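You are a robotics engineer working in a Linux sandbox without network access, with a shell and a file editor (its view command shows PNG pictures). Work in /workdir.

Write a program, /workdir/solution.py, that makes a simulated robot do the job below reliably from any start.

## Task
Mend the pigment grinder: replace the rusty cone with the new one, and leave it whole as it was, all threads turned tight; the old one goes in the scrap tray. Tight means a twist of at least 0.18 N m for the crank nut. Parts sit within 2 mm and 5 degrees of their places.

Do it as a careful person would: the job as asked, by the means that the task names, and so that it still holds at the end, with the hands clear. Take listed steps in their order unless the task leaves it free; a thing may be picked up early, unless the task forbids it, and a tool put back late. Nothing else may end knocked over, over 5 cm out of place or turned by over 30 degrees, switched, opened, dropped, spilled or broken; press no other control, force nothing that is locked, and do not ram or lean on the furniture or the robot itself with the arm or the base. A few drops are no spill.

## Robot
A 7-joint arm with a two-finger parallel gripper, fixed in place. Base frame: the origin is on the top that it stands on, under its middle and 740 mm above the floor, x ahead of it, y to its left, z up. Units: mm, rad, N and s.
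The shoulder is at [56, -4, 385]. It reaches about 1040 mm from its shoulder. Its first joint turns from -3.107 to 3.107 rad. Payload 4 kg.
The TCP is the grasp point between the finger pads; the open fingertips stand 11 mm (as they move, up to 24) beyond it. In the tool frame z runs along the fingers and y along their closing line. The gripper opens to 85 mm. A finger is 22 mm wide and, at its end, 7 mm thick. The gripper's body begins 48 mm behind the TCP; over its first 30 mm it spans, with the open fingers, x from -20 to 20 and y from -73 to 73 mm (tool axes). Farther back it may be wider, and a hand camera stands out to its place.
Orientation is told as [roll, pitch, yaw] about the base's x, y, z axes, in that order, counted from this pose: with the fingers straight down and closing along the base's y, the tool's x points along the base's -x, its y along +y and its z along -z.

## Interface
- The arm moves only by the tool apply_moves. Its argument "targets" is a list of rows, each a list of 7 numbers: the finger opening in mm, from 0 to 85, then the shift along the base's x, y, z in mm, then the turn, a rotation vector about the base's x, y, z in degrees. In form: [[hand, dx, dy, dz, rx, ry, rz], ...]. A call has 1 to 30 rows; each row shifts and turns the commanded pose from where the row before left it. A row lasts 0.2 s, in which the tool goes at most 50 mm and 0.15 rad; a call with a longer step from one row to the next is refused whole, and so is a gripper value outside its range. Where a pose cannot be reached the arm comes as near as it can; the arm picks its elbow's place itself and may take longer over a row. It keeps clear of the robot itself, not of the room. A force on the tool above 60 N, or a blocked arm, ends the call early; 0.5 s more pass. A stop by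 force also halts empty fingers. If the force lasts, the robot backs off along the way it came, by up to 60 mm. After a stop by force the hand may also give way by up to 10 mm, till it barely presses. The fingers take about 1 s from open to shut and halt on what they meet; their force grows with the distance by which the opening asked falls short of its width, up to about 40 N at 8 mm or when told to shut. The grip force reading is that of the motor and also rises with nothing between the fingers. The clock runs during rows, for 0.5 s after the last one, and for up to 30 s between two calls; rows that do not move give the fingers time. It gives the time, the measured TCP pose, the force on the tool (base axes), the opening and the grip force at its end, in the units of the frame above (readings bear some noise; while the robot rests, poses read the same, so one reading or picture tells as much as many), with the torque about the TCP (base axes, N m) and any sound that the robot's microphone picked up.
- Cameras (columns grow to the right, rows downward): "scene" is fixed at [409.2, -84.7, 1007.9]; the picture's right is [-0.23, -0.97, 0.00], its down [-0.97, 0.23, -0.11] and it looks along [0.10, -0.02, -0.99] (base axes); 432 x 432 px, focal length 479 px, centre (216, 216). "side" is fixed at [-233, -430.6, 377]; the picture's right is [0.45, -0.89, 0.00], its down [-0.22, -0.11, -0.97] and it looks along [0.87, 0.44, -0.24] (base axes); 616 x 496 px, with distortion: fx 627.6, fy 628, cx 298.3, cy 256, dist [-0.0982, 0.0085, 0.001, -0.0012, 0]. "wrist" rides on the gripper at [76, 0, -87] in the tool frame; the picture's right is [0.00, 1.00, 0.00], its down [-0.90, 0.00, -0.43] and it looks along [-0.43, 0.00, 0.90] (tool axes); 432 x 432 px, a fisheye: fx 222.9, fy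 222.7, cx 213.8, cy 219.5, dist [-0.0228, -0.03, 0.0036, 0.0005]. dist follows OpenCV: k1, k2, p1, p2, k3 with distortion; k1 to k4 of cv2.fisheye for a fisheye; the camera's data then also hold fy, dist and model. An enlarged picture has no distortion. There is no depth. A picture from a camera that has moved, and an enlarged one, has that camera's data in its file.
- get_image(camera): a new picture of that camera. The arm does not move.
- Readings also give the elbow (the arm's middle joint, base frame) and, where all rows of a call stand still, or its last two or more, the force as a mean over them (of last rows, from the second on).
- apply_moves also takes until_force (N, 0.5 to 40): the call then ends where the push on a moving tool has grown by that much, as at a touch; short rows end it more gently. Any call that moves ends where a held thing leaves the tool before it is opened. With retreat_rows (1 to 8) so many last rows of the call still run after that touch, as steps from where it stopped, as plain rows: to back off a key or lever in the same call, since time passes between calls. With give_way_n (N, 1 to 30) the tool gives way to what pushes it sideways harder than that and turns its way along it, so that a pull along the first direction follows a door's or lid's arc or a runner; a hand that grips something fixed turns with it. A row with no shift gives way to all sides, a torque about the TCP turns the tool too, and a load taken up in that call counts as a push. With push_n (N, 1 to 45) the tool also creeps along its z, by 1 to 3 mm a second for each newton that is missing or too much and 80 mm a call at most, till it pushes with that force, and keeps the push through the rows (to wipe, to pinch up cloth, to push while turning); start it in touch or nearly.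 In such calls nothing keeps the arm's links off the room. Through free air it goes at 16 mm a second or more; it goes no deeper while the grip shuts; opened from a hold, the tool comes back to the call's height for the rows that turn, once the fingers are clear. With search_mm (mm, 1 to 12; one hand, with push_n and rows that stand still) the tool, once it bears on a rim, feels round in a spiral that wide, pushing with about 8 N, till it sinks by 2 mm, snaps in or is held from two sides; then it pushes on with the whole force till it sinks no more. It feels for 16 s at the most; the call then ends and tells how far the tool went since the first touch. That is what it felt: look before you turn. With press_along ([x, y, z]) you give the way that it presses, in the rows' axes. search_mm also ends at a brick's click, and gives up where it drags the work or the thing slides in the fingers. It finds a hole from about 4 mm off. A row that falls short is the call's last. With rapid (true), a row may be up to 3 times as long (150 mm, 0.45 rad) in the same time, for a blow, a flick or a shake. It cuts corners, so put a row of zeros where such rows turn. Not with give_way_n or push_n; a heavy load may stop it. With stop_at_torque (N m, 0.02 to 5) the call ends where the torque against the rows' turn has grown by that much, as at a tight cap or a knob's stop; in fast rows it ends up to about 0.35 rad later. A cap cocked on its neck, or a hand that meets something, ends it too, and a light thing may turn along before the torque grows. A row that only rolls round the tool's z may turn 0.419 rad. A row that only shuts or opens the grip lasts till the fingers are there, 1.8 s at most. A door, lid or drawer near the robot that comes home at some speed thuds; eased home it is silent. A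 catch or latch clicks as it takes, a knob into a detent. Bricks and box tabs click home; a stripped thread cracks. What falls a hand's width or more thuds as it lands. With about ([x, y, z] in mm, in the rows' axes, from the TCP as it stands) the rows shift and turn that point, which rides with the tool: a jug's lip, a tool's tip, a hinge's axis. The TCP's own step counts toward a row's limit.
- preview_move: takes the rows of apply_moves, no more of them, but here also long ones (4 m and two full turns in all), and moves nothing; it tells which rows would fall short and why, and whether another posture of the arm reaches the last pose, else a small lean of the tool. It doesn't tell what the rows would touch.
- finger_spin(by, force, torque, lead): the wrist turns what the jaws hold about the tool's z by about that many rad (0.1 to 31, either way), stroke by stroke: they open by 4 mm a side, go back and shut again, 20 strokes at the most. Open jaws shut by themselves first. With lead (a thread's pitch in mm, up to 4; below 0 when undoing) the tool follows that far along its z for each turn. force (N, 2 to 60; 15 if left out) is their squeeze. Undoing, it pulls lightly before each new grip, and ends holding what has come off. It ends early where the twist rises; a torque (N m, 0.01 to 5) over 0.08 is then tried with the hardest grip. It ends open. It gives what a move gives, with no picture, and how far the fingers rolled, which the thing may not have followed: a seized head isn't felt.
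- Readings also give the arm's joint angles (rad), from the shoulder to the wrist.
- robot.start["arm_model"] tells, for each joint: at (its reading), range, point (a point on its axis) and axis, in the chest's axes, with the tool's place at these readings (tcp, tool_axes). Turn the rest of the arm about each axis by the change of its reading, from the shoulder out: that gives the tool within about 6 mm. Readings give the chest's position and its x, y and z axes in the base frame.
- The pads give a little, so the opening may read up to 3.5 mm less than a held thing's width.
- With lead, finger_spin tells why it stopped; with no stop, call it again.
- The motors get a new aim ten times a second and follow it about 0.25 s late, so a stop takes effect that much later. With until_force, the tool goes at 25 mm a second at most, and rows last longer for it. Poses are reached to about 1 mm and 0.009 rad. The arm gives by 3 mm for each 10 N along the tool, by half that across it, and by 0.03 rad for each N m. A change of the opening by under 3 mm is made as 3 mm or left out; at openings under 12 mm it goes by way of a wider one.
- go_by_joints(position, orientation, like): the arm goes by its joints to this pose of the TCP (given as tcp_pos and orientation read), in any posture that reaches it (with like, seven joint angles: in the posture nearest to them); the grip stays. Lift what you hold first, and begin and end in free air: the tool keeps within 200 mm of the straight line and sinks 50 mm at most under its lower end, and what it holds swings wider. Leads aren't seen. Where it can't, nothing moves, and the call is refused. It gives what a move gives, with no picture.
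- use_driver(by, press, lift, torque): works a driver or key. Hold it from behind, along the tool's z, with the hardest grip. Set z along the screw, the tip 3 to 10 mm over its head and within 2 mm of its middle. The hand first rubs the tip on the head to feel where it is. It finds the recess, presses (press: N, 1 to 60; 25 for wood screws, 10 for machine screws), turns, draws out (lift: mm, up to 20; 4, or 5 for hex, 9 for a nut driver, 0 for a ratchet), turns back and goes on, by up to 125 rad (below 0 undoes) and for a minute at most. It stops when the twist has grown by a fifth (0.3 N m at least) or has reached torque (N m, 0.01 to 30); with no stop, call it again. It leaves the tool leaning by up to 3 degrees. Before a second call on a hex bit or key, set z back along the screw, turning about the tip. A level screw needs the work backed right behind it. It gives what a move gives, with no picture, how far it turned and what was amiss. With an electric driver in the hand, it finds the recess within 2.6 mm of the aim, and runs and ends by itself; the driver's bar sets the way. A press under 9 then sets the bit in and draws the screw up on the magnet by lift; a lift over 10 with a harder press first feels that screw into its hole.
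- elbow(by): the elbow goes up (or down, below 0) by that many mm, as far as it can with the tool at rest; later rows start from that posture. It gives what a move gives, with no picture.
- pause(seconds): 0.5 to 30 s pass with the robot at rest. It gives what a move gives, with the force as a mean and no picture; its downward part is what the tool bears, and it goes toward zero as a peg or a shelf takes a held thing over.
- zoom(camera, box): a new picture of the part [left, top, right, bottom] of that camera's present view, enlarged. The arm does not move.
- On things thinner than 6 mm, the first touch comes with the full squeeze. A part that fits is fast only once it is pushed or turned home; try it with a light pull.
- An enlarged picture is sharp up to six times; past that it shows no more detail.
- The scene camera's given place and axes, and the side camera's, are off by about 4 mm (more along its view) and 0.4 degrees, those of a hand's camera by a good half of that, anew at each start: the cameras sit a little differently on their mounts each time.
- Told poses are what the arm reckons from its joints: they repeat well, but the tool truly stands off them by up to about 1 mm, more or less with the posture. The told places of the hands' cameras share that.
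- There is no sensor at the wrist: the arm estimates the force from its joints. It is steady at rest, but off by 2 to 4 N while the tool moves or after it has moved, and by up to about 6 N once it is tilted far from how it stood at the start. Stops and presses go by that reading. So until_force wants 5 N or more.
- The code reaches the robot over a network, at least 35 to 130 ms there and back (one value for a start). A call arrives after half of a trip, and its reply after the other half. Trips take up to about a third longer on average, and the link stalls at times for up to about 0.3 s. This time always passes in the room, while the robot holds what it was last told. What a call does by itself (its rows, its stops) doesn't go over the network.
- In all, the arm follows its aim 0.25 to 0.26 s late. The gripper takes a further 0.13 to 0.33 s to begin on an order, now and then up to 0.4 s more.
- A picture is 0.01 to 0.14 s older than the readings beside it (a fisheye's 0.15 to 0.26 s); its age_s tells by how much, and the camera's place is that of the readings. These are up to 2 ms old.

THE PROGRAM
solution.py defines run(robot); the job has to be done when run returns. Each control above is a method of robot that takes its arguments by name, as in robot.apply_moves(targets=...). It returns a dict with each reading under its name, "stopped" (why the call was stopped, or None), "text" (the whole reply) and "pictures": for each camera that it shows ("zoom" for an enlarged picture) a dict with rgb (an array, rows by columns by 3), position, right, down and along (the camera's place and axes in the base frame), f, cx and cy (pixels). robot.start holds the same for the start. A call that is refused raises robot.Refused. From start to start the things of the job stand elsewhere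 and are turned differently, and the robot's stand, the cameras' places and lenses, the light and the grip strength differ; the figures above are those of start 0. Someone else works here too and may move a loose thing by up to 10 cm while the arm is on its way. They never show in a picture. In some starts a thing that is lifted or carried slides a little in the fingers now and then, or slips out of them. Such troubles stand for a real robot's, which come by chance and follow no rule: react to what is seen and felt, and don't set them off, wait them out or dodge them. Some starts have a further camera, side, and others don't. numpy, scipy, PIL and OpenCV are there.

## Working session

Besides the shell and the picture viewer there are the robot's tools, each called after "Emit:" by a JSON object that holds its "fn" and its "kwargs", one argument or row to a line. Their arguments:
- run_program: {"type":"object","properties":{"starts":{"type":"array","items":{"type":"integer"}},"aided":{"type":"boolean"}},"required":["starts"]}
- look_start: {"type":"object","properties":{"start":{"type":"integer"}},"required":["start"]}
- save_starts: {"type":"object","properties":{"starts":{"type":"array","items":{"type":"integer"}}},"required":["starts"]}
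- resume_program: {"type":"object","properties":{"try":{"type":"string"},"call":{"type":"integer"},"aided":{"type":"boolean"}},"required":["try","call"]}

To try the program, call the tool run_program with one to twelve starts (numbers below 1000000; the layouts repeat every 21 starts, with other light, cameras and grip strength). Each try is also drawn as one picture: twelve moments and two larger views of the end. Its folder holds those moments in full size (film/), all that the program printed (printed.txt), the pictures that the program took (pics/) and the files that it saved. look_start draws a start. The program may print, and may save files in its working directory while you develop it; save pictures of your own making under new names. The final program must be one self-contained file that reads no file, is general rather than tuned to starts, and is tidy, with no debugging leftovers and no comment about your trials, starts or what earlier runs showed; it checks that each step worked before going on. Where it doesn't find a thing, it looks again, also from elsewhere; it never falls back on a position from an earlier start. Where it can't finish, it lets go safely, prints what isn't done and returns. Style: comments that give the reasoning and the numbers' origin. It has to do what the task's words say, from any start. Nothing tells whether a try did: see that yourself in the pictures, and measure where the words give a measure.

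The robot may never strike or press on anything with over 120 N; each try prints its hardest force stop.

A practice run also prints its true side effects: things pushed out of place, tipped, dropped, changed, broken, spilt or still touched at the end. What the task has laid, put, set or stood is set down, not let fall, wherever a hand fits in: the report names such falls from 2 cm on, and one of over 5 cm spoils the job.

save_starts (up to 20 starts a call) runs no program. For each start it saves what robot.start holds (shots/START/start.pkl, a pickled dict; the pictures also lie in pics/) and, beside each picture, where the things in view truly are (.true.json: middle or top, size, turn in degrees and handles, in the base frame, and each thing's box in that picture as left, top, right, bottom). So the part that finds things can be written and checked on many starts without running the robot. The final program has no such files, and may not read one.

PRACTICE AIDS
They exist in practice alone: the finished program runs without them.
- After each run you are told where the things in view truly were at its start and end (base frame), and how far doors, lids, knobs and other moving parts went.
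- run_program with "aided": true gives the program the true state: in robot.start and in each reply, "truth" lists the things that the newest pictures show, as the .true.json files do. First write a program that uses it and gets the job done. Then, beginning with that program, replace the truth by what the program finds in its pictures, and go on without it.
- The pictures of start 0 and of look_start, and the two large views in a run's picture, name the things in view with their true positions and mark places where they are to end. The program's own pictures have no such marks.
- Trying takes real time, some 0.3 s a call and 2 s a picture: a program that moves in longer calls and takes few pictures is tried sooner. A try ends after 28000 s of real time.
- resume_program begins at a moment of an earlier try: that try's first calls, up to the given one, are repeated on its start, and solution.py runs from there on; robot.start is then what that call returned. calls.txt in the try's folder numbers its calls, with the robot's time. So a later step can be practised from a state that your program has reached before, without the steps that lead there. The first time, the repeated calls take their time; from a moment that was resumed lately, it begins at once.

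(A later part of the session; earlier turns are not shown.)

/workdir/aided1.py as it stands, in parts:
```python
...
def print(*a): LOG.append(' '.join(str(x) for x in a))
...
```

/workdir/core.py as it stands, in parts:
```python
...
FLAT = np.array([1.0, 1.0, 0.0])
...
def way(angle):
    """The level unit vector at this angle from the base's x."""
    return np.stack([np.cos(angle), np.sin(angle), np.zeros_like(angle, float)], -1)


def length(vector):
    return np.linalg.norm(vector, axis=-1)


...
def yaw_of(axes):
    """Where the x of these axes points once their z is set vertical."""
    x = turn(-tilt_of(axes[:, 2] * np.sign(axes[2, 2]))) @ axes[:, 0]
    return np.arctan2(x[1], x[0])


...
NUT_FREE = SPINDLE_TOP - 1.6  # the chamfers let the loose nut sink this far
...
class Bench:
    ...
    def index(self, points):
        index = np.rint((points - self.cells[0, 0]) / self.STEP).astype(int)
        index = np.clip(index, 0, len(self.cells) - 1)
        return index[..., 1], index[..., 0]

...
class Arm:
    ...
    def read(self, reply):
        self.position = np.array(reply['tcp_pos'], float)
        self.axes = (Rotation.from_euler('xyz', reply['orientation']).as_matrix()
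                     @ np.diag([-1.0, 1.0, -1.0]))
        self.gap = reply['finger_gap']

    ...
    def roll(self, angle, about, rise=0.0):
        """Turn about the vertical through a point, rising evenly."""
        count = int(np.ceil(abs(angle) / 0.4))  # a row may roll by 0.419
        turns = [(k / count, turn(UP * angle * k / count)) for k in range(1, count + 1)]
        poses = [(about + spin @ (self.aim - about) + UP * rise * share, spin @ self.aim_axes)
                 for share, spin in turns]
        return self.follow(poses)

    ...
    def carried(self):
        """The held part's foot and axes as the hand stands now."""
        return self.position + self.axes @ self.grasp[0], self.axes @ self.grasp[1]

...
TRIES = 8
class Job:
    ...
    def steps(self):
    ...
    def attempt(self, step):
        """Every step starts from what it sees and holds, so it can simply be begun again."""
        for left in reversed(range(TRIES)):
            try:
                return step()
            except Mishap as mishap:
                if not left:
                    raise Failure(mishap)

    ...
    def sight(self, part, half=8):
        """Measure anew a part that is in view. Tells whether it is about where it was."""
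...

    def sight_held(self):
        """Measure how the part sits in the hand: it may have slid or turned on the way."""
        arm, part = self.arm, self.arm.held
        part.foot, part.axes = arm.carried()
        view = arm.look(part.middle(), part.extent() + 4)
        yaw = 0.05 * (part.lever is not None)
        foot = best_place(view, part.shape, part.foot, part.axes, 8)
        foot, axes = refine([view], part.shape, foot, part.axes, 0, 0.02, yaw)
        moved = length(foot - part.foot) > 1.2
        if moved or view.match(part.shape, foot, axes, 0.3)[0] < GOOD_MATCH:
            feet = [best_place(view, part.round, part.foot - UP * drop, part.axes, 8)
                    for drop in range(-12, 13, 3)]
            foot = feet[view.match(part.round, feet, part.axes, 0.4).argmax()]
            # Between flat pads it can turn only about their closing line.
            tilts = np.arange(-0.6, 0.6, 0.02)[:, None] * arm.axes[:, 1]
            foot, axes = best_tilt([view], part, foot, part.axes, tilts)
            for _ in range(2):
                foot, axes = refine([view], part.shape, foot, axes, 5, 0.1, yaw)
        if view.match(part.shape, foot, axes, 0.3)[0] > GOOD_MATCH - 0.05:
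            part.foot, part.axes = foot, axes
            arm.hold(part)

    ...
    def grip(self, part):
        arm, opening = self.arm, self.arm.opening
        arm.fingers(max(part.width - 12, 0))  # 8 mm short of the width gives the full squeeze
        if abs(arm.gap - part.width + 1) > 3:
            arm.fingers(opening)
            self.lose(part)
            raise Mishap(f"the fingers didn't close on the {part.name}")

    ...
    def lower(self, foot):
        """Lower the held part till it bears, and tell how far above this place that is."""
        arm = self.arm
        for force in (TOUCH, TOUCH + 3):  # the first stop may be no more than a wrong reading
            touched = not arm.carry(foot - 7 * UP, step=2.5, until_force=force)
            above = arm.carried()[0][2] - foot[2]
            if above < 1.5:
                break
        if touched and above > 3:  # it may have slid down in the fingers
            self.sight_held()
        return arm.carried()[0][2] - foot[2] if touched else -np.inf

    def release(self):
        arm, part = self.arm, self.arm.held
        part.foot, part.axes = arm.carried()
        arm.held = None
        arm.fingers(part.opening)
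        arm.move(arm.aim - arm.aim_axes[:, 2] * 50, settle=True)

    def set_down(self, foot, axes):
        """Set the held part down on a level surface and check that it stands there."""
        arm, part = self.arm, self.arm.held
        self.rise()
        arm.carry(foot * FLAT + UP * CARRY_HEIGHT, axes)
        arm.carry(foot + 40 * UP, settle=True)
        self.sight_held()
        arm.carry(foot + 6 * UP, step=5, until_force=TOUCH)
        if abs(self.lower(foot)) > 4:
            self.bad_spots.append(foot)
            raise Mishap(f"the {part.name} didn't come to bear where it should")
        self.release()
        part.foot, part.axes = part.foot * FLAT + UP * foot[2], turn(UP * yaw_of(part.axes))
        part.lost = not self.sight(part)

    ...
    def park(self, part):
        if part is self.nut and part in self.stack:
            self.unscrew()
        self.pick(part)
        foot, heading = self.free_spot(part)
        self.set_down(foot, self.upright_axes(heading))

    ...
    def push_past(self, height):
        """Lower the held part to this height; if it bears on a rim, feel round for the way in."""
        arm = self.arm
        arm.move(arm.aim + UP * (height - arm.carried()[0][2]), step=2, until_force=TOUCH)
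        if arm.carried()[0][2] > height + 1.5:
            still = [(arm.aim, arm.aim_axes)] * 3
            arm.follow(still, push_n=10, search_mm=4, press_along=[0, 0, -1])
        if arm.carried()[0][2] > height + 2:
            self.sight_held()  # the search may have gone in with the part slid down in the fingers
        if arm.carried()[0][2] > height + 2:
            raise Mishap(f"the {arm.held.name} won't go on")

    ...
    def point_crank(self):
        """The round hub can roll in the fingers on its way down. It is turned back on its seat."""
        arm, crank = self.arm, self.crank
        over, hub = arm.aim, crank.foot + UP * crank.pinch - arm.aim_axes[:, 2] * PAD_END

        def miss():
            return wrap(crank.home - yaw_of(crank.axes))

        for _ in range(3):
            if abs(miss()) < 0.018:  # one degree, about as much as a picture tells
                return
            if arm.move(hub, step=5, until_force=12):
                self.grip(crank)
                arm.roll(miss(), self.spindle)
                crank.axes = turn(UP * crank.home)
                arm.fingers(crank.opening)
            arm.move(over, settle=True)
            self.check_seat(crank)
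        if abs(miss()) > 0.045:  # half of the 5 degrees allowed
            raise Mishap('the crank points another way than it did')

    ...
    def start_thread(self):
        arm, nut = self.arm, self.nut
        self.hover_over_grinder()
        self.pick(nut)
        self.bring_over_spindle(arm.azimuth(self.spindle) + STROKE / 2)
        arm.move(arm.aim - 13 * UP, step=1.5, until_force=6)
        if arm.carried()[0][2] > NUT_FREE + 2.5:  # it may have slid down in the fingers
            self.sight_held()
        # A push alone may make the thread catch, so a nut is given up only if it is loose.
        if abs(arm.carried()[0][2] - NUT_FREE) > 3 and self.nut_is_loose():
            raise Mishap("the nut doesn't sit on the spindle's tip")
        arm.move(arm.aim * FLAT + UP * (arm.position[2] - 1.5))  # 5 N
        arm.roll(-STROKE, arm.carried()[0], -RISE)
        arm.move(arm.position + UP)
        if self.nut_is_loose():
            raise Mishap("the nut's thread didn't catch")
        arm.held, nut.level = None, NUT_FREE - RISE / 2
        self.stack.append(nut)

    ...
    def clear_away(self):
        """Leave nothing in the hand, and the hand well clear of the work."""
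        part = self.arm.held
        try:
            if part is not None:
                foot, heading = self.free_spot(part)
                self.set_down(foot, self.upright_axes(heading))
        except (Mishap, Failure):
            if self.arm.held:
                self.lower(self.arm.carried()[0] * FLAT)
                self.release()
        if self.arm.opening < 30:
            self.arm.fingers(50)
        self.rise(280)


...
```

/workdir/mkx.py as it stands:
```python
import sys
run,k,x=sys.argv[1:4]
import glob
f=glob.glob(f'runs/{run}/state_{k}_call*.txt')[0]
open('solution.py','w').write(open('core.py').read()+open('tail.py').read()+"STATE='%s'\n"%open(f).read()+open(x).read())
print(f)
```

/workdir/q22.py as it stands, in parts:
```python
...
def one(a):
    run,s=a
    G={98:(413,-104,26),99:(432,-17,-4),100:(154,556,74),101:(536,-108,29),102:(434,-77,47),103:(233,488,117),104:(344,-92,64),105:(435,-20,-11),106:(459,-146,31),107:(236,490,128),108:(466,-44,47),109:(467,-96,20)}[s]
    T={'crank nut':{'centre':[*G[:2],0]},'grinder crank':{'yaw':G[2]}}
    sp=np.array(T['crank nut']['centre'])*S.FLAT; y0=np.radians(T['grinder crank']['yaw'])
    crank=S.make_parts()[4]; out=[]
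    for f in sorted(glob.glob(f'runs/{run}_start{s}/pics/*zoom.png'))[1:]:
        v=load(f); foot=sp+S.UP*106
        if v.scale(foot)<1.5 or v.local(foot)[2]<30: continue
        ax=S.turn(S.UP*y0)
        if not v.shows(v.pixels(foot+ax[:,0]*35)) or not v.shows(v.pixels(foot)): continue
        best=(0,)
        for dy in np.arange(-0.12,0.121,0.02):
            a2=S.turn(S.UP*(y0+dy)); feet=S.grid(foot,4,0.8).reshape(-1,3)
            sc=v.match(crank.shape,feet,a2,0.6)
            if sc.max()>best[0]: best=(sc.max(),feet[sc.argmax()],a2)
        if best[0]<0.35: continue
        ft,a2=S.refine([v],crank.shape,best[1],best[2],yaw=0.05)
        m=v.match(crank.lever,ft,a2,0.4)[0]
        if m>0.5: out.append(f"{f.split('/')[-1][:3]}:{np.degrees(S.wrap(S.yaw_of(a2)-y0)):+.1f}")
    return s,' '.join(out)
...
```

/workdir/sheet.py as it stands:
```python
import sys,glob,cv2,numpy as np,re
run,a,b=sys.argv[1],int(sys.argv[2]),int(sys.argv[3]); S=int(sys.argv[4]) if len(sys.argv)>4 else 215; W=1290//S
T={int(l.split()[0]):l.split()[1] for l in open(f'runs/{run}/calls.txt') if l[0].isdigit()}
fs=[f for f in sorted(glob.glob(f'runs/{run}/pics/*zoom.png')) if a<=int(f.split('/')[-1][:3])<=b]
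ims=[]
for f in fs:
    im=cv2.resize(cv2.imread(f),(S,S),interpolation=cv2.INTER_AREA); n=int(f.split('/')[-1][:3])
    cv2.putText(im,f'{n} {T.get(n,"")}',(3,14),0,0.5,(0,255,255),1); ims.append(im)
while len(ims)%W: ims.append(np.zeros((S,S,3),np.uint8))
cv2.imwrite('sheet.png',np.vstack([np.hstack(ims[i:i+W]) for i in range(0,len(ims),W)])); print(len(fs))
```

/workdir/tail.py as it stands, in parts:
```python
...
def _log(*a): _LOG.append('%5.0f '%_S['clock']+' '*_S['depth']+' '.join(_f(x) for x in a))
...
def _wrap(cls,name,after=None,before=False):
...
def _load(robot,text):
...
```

View /workdir/A.png

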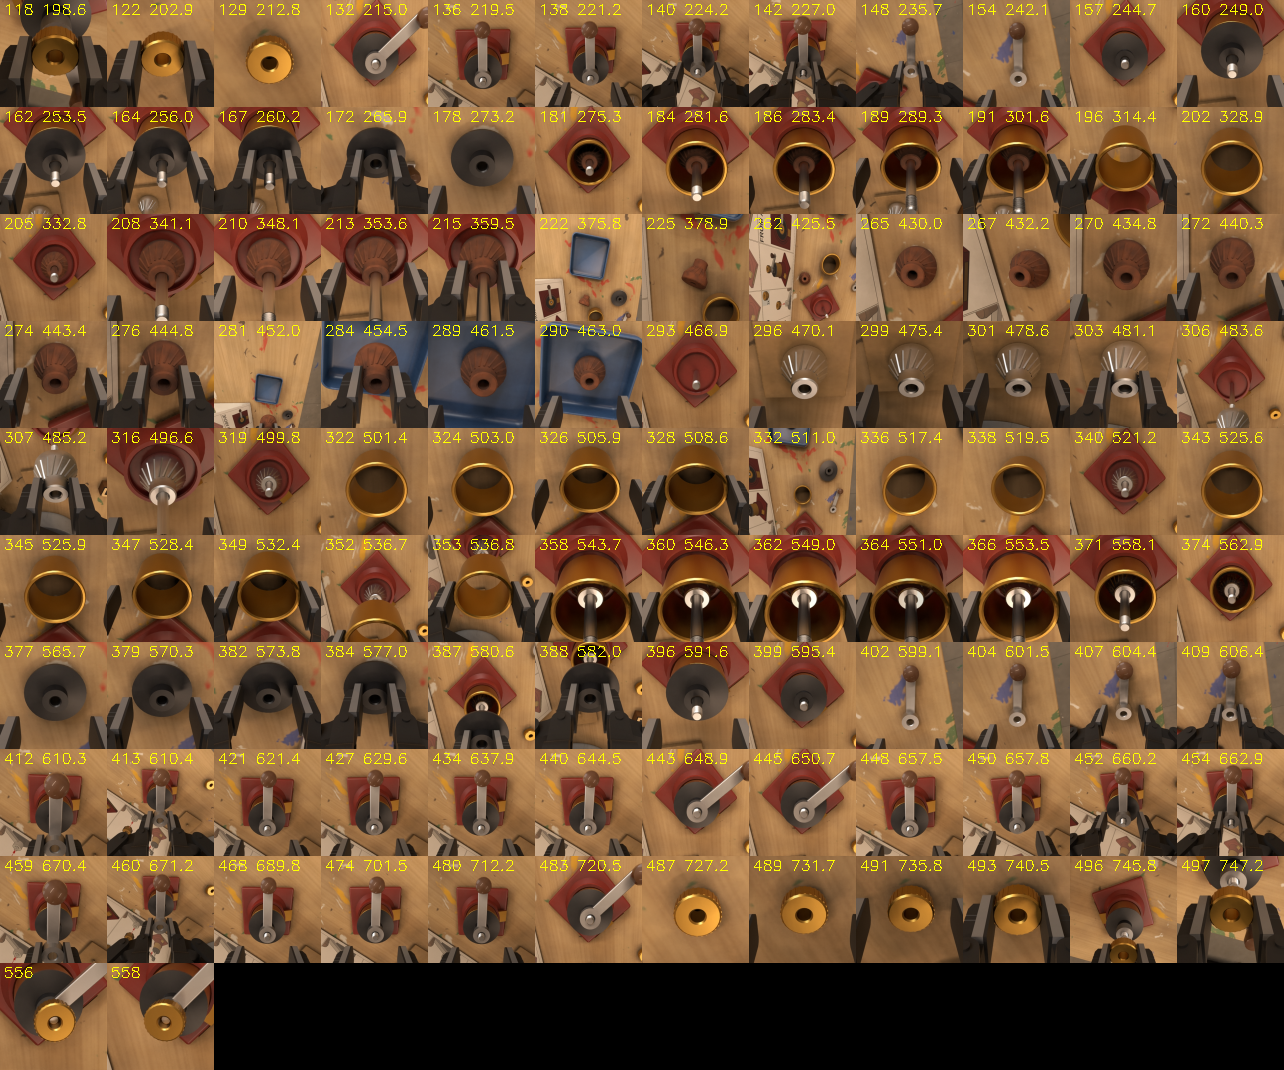

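View /workdir/B.png

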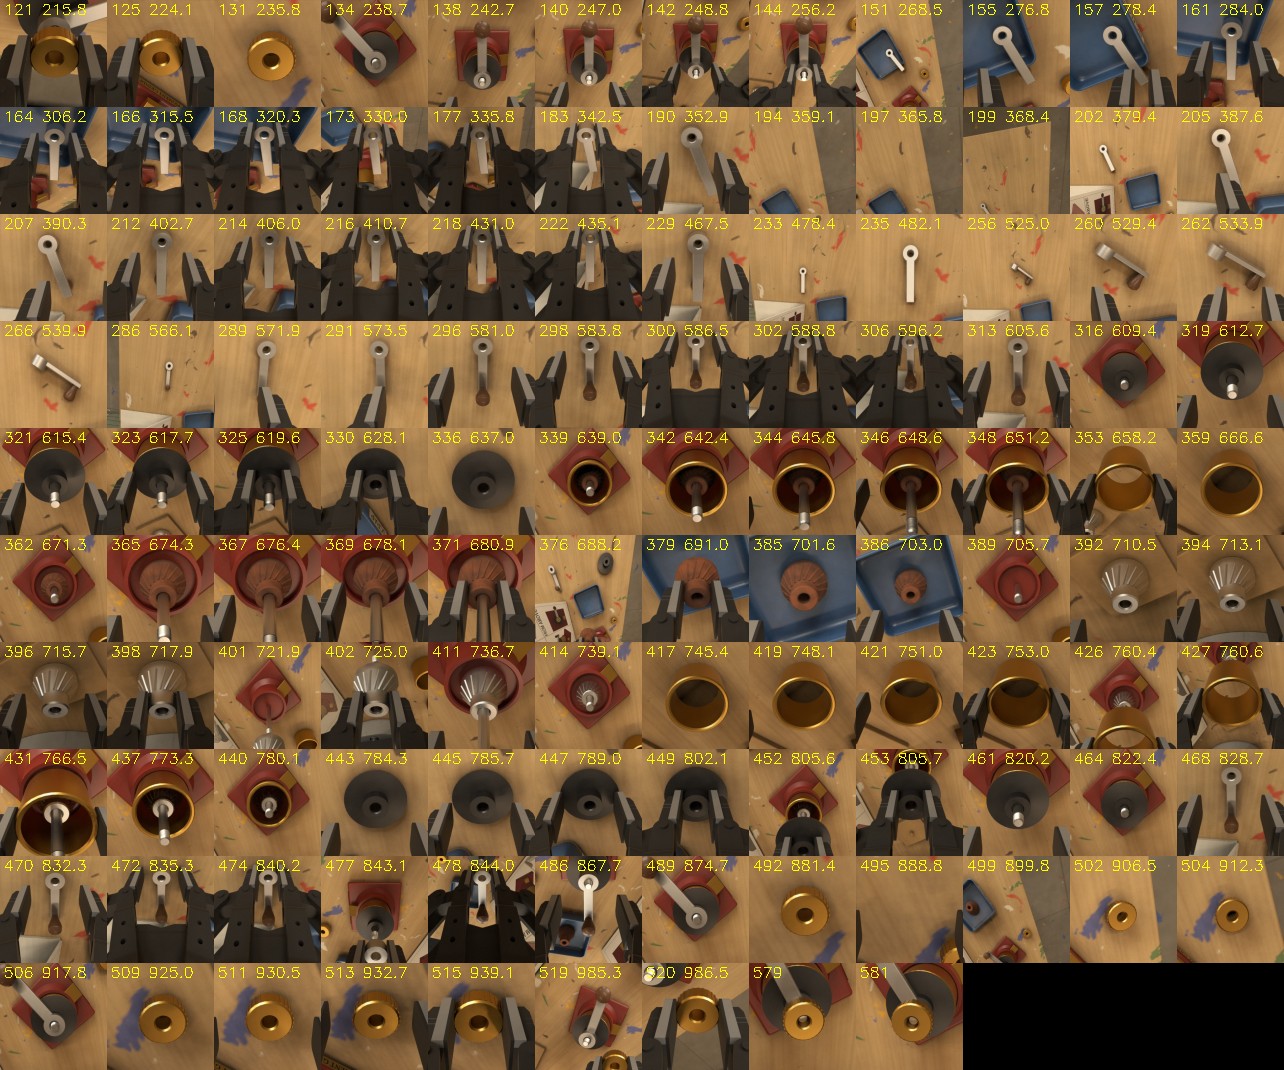

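View /workdir/C.png

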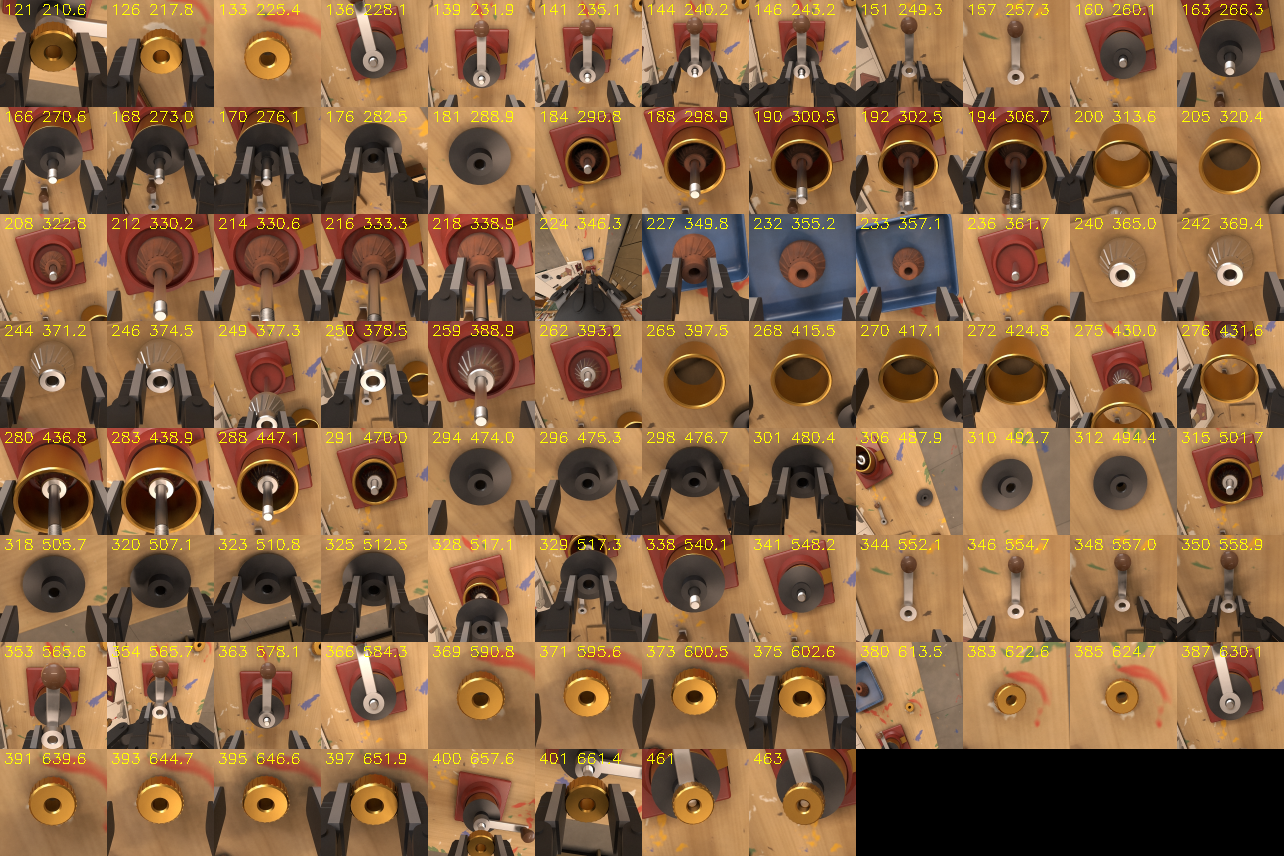

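```bash
cd /workdir; python - <<'E'
s=open('q22.py').read()
i=s.index("G={"); j=s.index("}[s]")
s=s[:i]+"G={110:(393,-69,33),111:(307,250,4),112:(487,-92,-20),113:(182,524,91),114:(353,379,50),115:(320,360,81),116:(334,230,-7),117:(224,481,135),118:(236,493,113),119:(413,-104,26),120:(432,-17,-4),121:(154,556,74)"+s[j:]
s=s.replace("np.arange(-0.12,0.121,0.02)","np.arange(-0.2,0.201,0.02)").replace("if m>0.5:","if m>0.35:").replace("if best[0]<0.35","if best[0]<0.3")
open('q24.py','w').write(s)
E
python q24.py 059 110 121; python sheet.py 059_start116 412 483 322; cp sheet.png A.png
```

```text
110 007:-0.0 009:-0.7 012:-0.3 014:+0.1 017:-2.8 025:-1.4 035:-0.1 133:-1.4 136:+0.0 139:-0.0 141:+0.1 143:+0.6 333:-0.6 337:-1.9 349:-0.1 350:+0.4 412:-1.7 414:-4.0
111 007:-0.5 009:+0.6 012:+0.0 014:-1.9 021:+0.1 025:-0.9 035:-0.1 045:+1.3 131:+1.0 134:-0.5 137:-0.5 139:+0.0 141:+0.4 337:+0.0 340:-0.1 415:+1.8 417:-0.9
112 007:-0.8 009:-0.1 012:-0.4 017:-2.4 025:+0.2 142:+0.2 145:-0.6 147:-0.7 150:+0.4 152:-0.3 342:+1.2 348:-0.5 355:+0.4 358:+1.2 371:+1.1 372:+2.5
113 007:+0.2 009:+2.2 012:+0.2 014:+0.1 017:+0.1 021:+0.3 025:+0.1 136:+0.6 139:+0.4 141:+0.5 144:+0.7 146:+0.8 363:-0.6 366:-0.2 387:-0.2 400:+0.2 401:+1.5
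114 007:+0.4 009:-3.1 012:+0.1 014:-1.4 017:+0.0 021:+0.1 025:+0.7 047:+0.3 135:+0.4 139:-0.4 141:-0.3 143:+0.8 145:-0.4 336:+0.6 339:+0.2 352:+0.2 353:+1.7 415:-0.4 417:-3.0
115 007:-0.0 009:-1.1 012:+0.1 014:-1.6 017:-0.4 021:+0.5 025:+1.3 120:+2.0 134:-0.5 137:+0.1 139:+0.0 142:-0.2 144:-0.3 358:+0.5 362:-0.3 374:+1.0 375:+2.5 436:+3.5 438:-1.2
116 007:-0.9 009:+0.3 012:-0.3 014:-0.4 021:+1.2 025:+1.0 035:-1.0 045:+0.4 132:+0.5 136:-0.9 138:+0.7 140:+0.8 142:+0.7 421:-0.6 427:-2.4 434:+0.7 440:-4.4 443:-2.7 445:-2.7 448:-4.3 450:-2.8 452:-4.3 454:-6.2 468:-0.9 474:-2.8 480:-1.7 483:-0.3 556:+0.9 558:-0.9
117 007:+0.8 009:-0.6 012:+0.1 014:+0.3 017:+0.2 025:+1.3 046:+0.1 134:-0.9 137:-0.1 140:+0.5 142:+0.6 144:+1.4 338:-0.6 345:+1.4 348:+1.2 361:+1.4 422:-1.3 424:-1.8
118 007:+1.2 009:-0.3 012:-0.3 014:+0.1 017:-1.9 025:-1.0
119 007:-0.4 010:-1.6 012:+0.3 014:-1.8 017:-1.8 025:-0.8 035:+2.0 121:+0.9 134:-0.2 138:+0.2 140:+0.8 142:+0.1 144:-0.3 486:+0.4 489:+0.1 506:+0.3 519:+0.1 579:+3.3
120 007:-0.7 009:-0.1 012:-0.0 014:-1.5 017:+0.3 021:+0.4 025:+0.4 045:-7.0 133:+0.0 136:-0.5 138:-0.5 140:-0.9 143:-0.8 337:-2.2 344:+0.2 347:+1.2 359:+1.7 360:+2.2
121 007:-0.6 009:+0.2 011:-0.2 014:-0.0 016:-2.6 020:-0.1 024:-0.6 045:-5.2 133:-0.0 137:+0.0 139:-0.3 141:-0.0 143:+1.4 336:-1.3 339:-1.4 352:-0.1
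18
```

View /workdir/A.png

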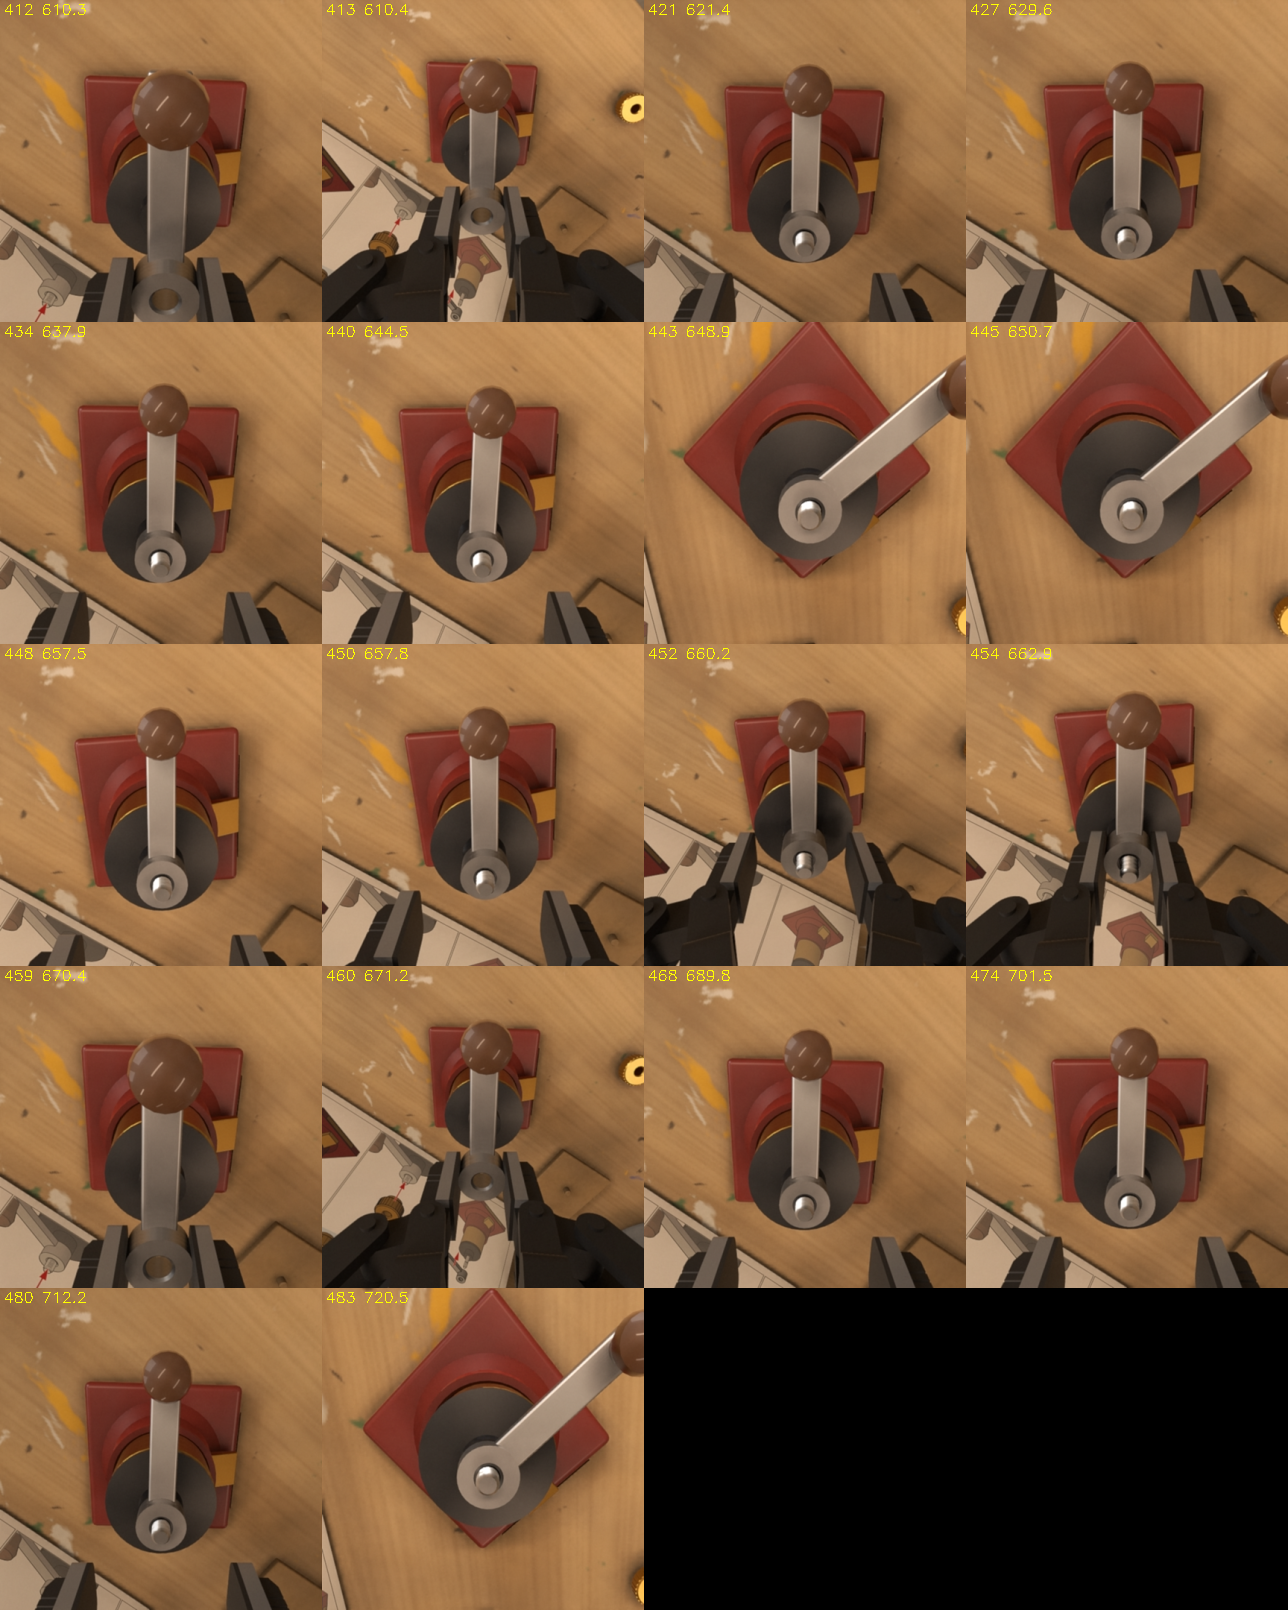

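```bash
cd /workdir; python - <<'E'
s=open('core_v10.py').read()
def rep(old,new):
    global s
    assert s.count(old)==1,(s.count(old),old)
    s=s.replace(old,new)
rep('''    def sight_held(self):
        """Measure how the part sits in the hand: it may have slid or turned on the way."""
''','''    def sight_held(self, slid=False):
        """Measure how the part sits in the hand: it may have slid or turned on the way. A short
        slide looks like a level shift, so the height is fitted only where there is a sign of it."""
''')
rep('''        moved = length(foot - part.foot) > 1.2
''','''        moved = slid or length(foot - part.foot) > 1.2
''')
rep('''        if touched and above > 3:  # it may have slid down in the fingers
            self.sight_held()
''','''        if touched and above > 3:
            self.sight_held(slid=True)
''')
rep('''        if arm.carried()[0][2] > height + 2:
            self.sight_held()  # the search may have gone in with the part slid down in the fingers
''','''        if arm.carried()[0][2] > height + 2:  # the search may have gone in all the same
            self.sight_held(slid=True)
''')
rep('''        if arm.carried()[0][2] > NUT_FREE + 2.5:  # it may have slid down in the fingers
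            self.sight_held()
''','''        if arm.carried()[0][2] > NUT_FREE + 2.5:
            self.sight_held(slid=True)
''')
rep('''        if abs(self.lower(foot)) > 4:
''','''        if not -4 < self.lower(foot) < 6:  # the lowest thing in the way, the board, is 8 mm high
''')
rep('''            try:
                return step()
            except Mishap as mishap:
''','''            try:
                if left == TRIES // 2 and self.arm.held:  # a new grip may do better
                    self.clear_away()
                return step()
            except Mishap as mishap:
''')
rep('''                self.lower(self.arm.carried()[0] * FLAT)
                self.release()
        if self.arm.opening''','''                self.lower(self.arm.carried()[0] * FLAT)
                self.release()
                part.lost = True
        if self.arm.opening''')
rep('''                self.grip(crank)
                arm.roll(miss(), self.spindle)
''','''                self.grip(crank)
                self.sight(crank, 3)  # the grip itself turns it by up to 2 degrees
                arm.roll(miss(), self.spindle)
''')
open('core.py','w').write(s)
E
cp core.py core_v11.py; awk 'length>100' core.py | wc -l
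cat > x_slide.py <<'E'
# a slide that was taken for a level shift: the believed place moves up the line of sight
_tu=Job.take_up; _done=set()
def _tu2(self,part):
    _tu(self,part)
    if part.name not in _done:
        _done.add(part.name); a=self.arm; eye=a.camera[0]; top=a.grasp[0]-np.array([0,0,part.mouth]); d=(eye-top)/abs(eye-top)[2]
        a.grasp=(a.grasp[0]+d*4.5,a.grasp[1]); _log('INJECT',part,a.grasp[0])
Job.take_up=_tu2
_sh=Job.sight_held; _S['blind']=True
def _sh2(self,slid=False):
    if self.arm.held.name=='nut' and _S['blind']: return
    _sh(self,slid=slid)
Job.sight_held=_sh2
_ca=Job.clear_away
def _ca2(self):
    _ca(self); _S['blind']=False
Job.clear_away=_ca2
_wrap(Job,'point_crank',lambda j,a,r:(print('pointed: home %.1f seen %.1f true %s'%(np.degrees(j.crank.home),np.degrees(yaw_of(j.crank.axes)),_T['grinder crank']['yaw'])),),before=True)
def _run(robot):
    j=_load(robot,STATE)
    try:
        j.attempt(j.steps()[9][1]); print('crank done')
        j.crank.home+=0.06; j.point_crank(); j.crank.home-=0.06; j.point_crank()
        j.attempt(lambda: j.park(j.nut)); print('nut parked'); _done.discard('nut'); _S['blind']=False
        j.attempt(lambda: j.park(j.nut)); print('nut parked'); _done.discard('nut'); _S['blind']=True
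        j.attempt(j.steps()[10][1]); print('nut done',_T['grinder crank']['yaw'])
    except Failure as e: print('FAIL',e)
    j.attempt(j.clear_away)
E
python mkx.py 046_start83 9 x_slide.py; python -c "import solution"
```

```text
0
runs/046_start83/state_9_call293.txt
```

Emit:
{"fn": "resume_program", "kwargs": {
  "try": "046_start83",
  "call": 293,
  "aided": true
}}

```text
start 83: the program ran to its end; ended at 773 s after 223 calls; force stops 0; side effects: none; picture: runs/060_start83/film.png
truly, at the start (base frame, mm): pigment grinder middle [344.0, -92.0, 65.0], turned 64.0 degrees; new cone middle [197.0, -54.0, 25.0], turned -122.0 degrees; grinder hopper middle [344.0, -92.0, 68.0], turned 64.0 degrees; hopper cover middle [344.0, -92.0, 95.0], turned 64.0 degrees; grinder crank middle [357.0, -66.0, 121.0], turned 64.0 degrees; crank nut middle [344.0, -92.0, 128.0], turned 64.0 degrees; scrap top [619.0, -56.0, 4.0], turned -15.0 degrees; grinder leaflet middle [360.0, 132.0, 133.0], turned 0.0 degrees; scrap tray middle [619.0, -56.0, 13.0], turned -15.0 degrees; etching paper middle [210.0, 370.0, 110.0], its own corners [[305.0, 295.0, 110.0], [305.0, 445.0, 110.0], [115.0, 445.0, 110.0], [115.0, 295.0, 110.0]], 100% lying open
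truly, at the end (base frame, mm): pigment grinder middle [344.0, -92.0, 65.0], turned 64.0 degrees; new cone middle [344.0, -92.0, 63.0], turned -131.0 degrees; grinder hopper middle [344.0, -92.0, 68.0], turned 61.0 degrees; hopper cover middle [345.0, -92.0, 95.0], turned 63.0 degrees; grinder crank middle [357.0, -66.0, 121.0], turned 64.0 degrees; crank nut middle [344.0, -92.0, 128.0], turned 162.0 degrees; rusty cone middle [620.0, -56.0, 21.0], turned 75.0 degrees; scrap top [619.0, -56.0, 4.0], turned -15.0 degrees; grinder leaflet middle [360.0, 132.0, 133.0], turned 0.0 degrees; spares board middle [160.0, -30.0, 9.0], turned 0.0 degrees; letter r block middle [100.0, -182.0, 12.0], turned -14.0 degrees; scrap tray middle [619.0, -56.0, 13.0], turned -15.0 degrees
truly, parts that move: white flat box right side turns from 90 (shut) to 0 (open) degrees: 0 at the start, 0 to 0 on the way, 0 at the end
pointed: home 64.4 seen 63.9 true 64.0
crank done
pointed: home 67.8 seen 68.4 true 68.0
pointed: home 64.4 seen 63.9 true 64.0
nut parked
nut parked
nut done 64.0
mishaps: ["the nut doesn't sit on the spindle's tip", "the nut doesn't sit on the spindle's tip", "the nut doesn't sit on the spindle's tip"] False
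```

```bash
cd /workdir; cp core_v11.py solution.py; grep -v "^ *[0-9]* *\.c" runs/060_start83/log.txt | grep -E "INJECT|sight_held|lower|!!|> |loose|tighten" | cut -c1-190
```

```text
  406 > fit crank q None
  422  INJECT crank [3.6 -0.1 20.7]
  425  sight_held crank v6 0.57 grasp [4.2 0.6 20.7] R(0.9,-0.7,y63.9) err[2.0 3.4 7.5] ttilt 3 tyaw 64.0
  437  sight_held crank v7 0.59 grasp [-0.3 -0.2 25.5] R(-0.6,1.3,y64.5) err[-0.7 0.6 -0.2] ttilt 0 tyaw 64.0
  437  lower -0.25
  441  > point_crank q None
  441 > point_crank q None
  466 > point_crank q None
  484 > park nut q None
  498  INJECT nut [6.2 -0.3 22.8]
  506  lower 4.40
  508 > park nut q None
  520  INJECT nut [3.5 -0.4 24.6]
  523  sight_held nut v28 0.60 grasp [4.6 -0.5 24.6] R(0.0,-2.4,y-117.9) err[4.3 -0.7 4.8] ttilt 0 tyaw 74.0
  528  sight_held nut v29 0.81 grasp [0.1 -0.6 29.1] R(0.2,0.0,y-118.0) err[0.0 0.8 0.1] ttilt 0 tyaw 74.0
  528  lower 0.06
  531 > screw_on q None
  531  > start_thread q None
  547   INJECT nut [2.7 -0.2 25.0]
  555   nut_is_loose True [345.5 -94.3 161.9] (132.00 150.00)
  555   !! Mishap the nut doesn't sit on the spindle's tip
  555 > screw_on q (-0.46 0.54 0.43 1.45)
  555  > start_thread q (-0.46 0.54 0.43 1.45)
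  569   nut_is_loose True [345.0 -93.8 162.0] (132.00 150.00)
  569   !! Mishap the nut doesn't sit on the spindle's tip
  569 > screw_on q (-0.50 0.57 0.45 1.44)
  569  > start_thread q (-0.50 0.57 0.45 1.44)
  583   nut_is_loose True [345.7 -93.9 161.8] (132.00 150.00)
  583   !! Mishap the nut doesn't sit on the spindle's tip
  583 > clear_away q (-0.52 0.59 0.45 1.40)
  594  lower 4.31
  599 > screw_on q (0.01 0.00 1.08 0.01)
  599  > start_thread q (0.01 0.00 1.08 0.01)
  620   sight_held nut v48 0.80 grasp [0.0 0.5 29.0] R(-0.2,0.5,y-0.3) err[0.0 0.4 0.5] ttilt 1 tyaw -168.0
  631   nut_is_loose False [343.7 -91.7 156.1] (127.00 144.00)
  738  tighten (2.32 True) ((120.00 166.00) (106.00 64.00) (0.00 64.00)) None
  750  tighten (0.02 True) ((120.00 164.00) (106.00 64.00) (0.00 64.00)) None
  763  tighten (0.02 True) ((120.00 162.00) (106.00 64.00) (0.00 64.00)) None
  770 > clear_away q None
```

```bash
cd /workdir; cmp core_v11.py solution.py && python -c "import solution; print('ok')"; grep -c "HARNESS\|STATE\|INJECT" solution.py; diff core_v10.py solution.py
```

```text
ok
0
791a792,793
>                 if left == TRIES // 2 and self.arm.held:  # a new grip may do better
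>                     self.clear_away()
1092,1093c1094,1096
<     def sight_held(self):
<         """Measure how the part sits in the hand: it may have slid or turned on the way."""
---
>     def sight_held(self, slid=False):
>         """Measure how the part sits in the hand: it may have slid or turned on the way. A short
>         slide looks like a level shift, so the height is fitted only where there is a sign of it."""
1100c1103
<         moved = length(foot - part.foot) > 1.2
---
>         moved = slid or length(foot - part.foot) > 1.2
1320,1321c1323,1324
<         if touched and above > 3:  # it may have slid down in the fingers
<             self.sight_held()
---
>         if touched and above > 3:
>             self.sight_held(slid=True)
1339c1342
<         if abs(self.lower(foot)) > 4:
---
>         if not -4 < self.lower(foot) < 6:  # the lowest thing in the way, the board, is 8 mm high
1518,1519c1521,1522
<         if arm.carried()[0][2] > height + 2:
<             self.sight_held()  # the search may have gone in with the part slid down in the fingers
---
>         if arm.carried()[0][2] > height + 2:  # the search may have gone in all the same
>             self.sight_held(slid=True)
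1566a1570
>                 self.sight(crank, 3)  # the grip itself turns it by up to 2 degrees
1632,1633c1636,1637
<         if arm.carried()[0][2] > NUT_FREE + 2.5:  # it may have slid down in the fingers
<             self.sight_held()
---
>         if arm.carried()[0][2] > NUT_FREE + 2.5:
>             self.sight_held(slid=True)
1691a1696
>                 part.lost = True
```

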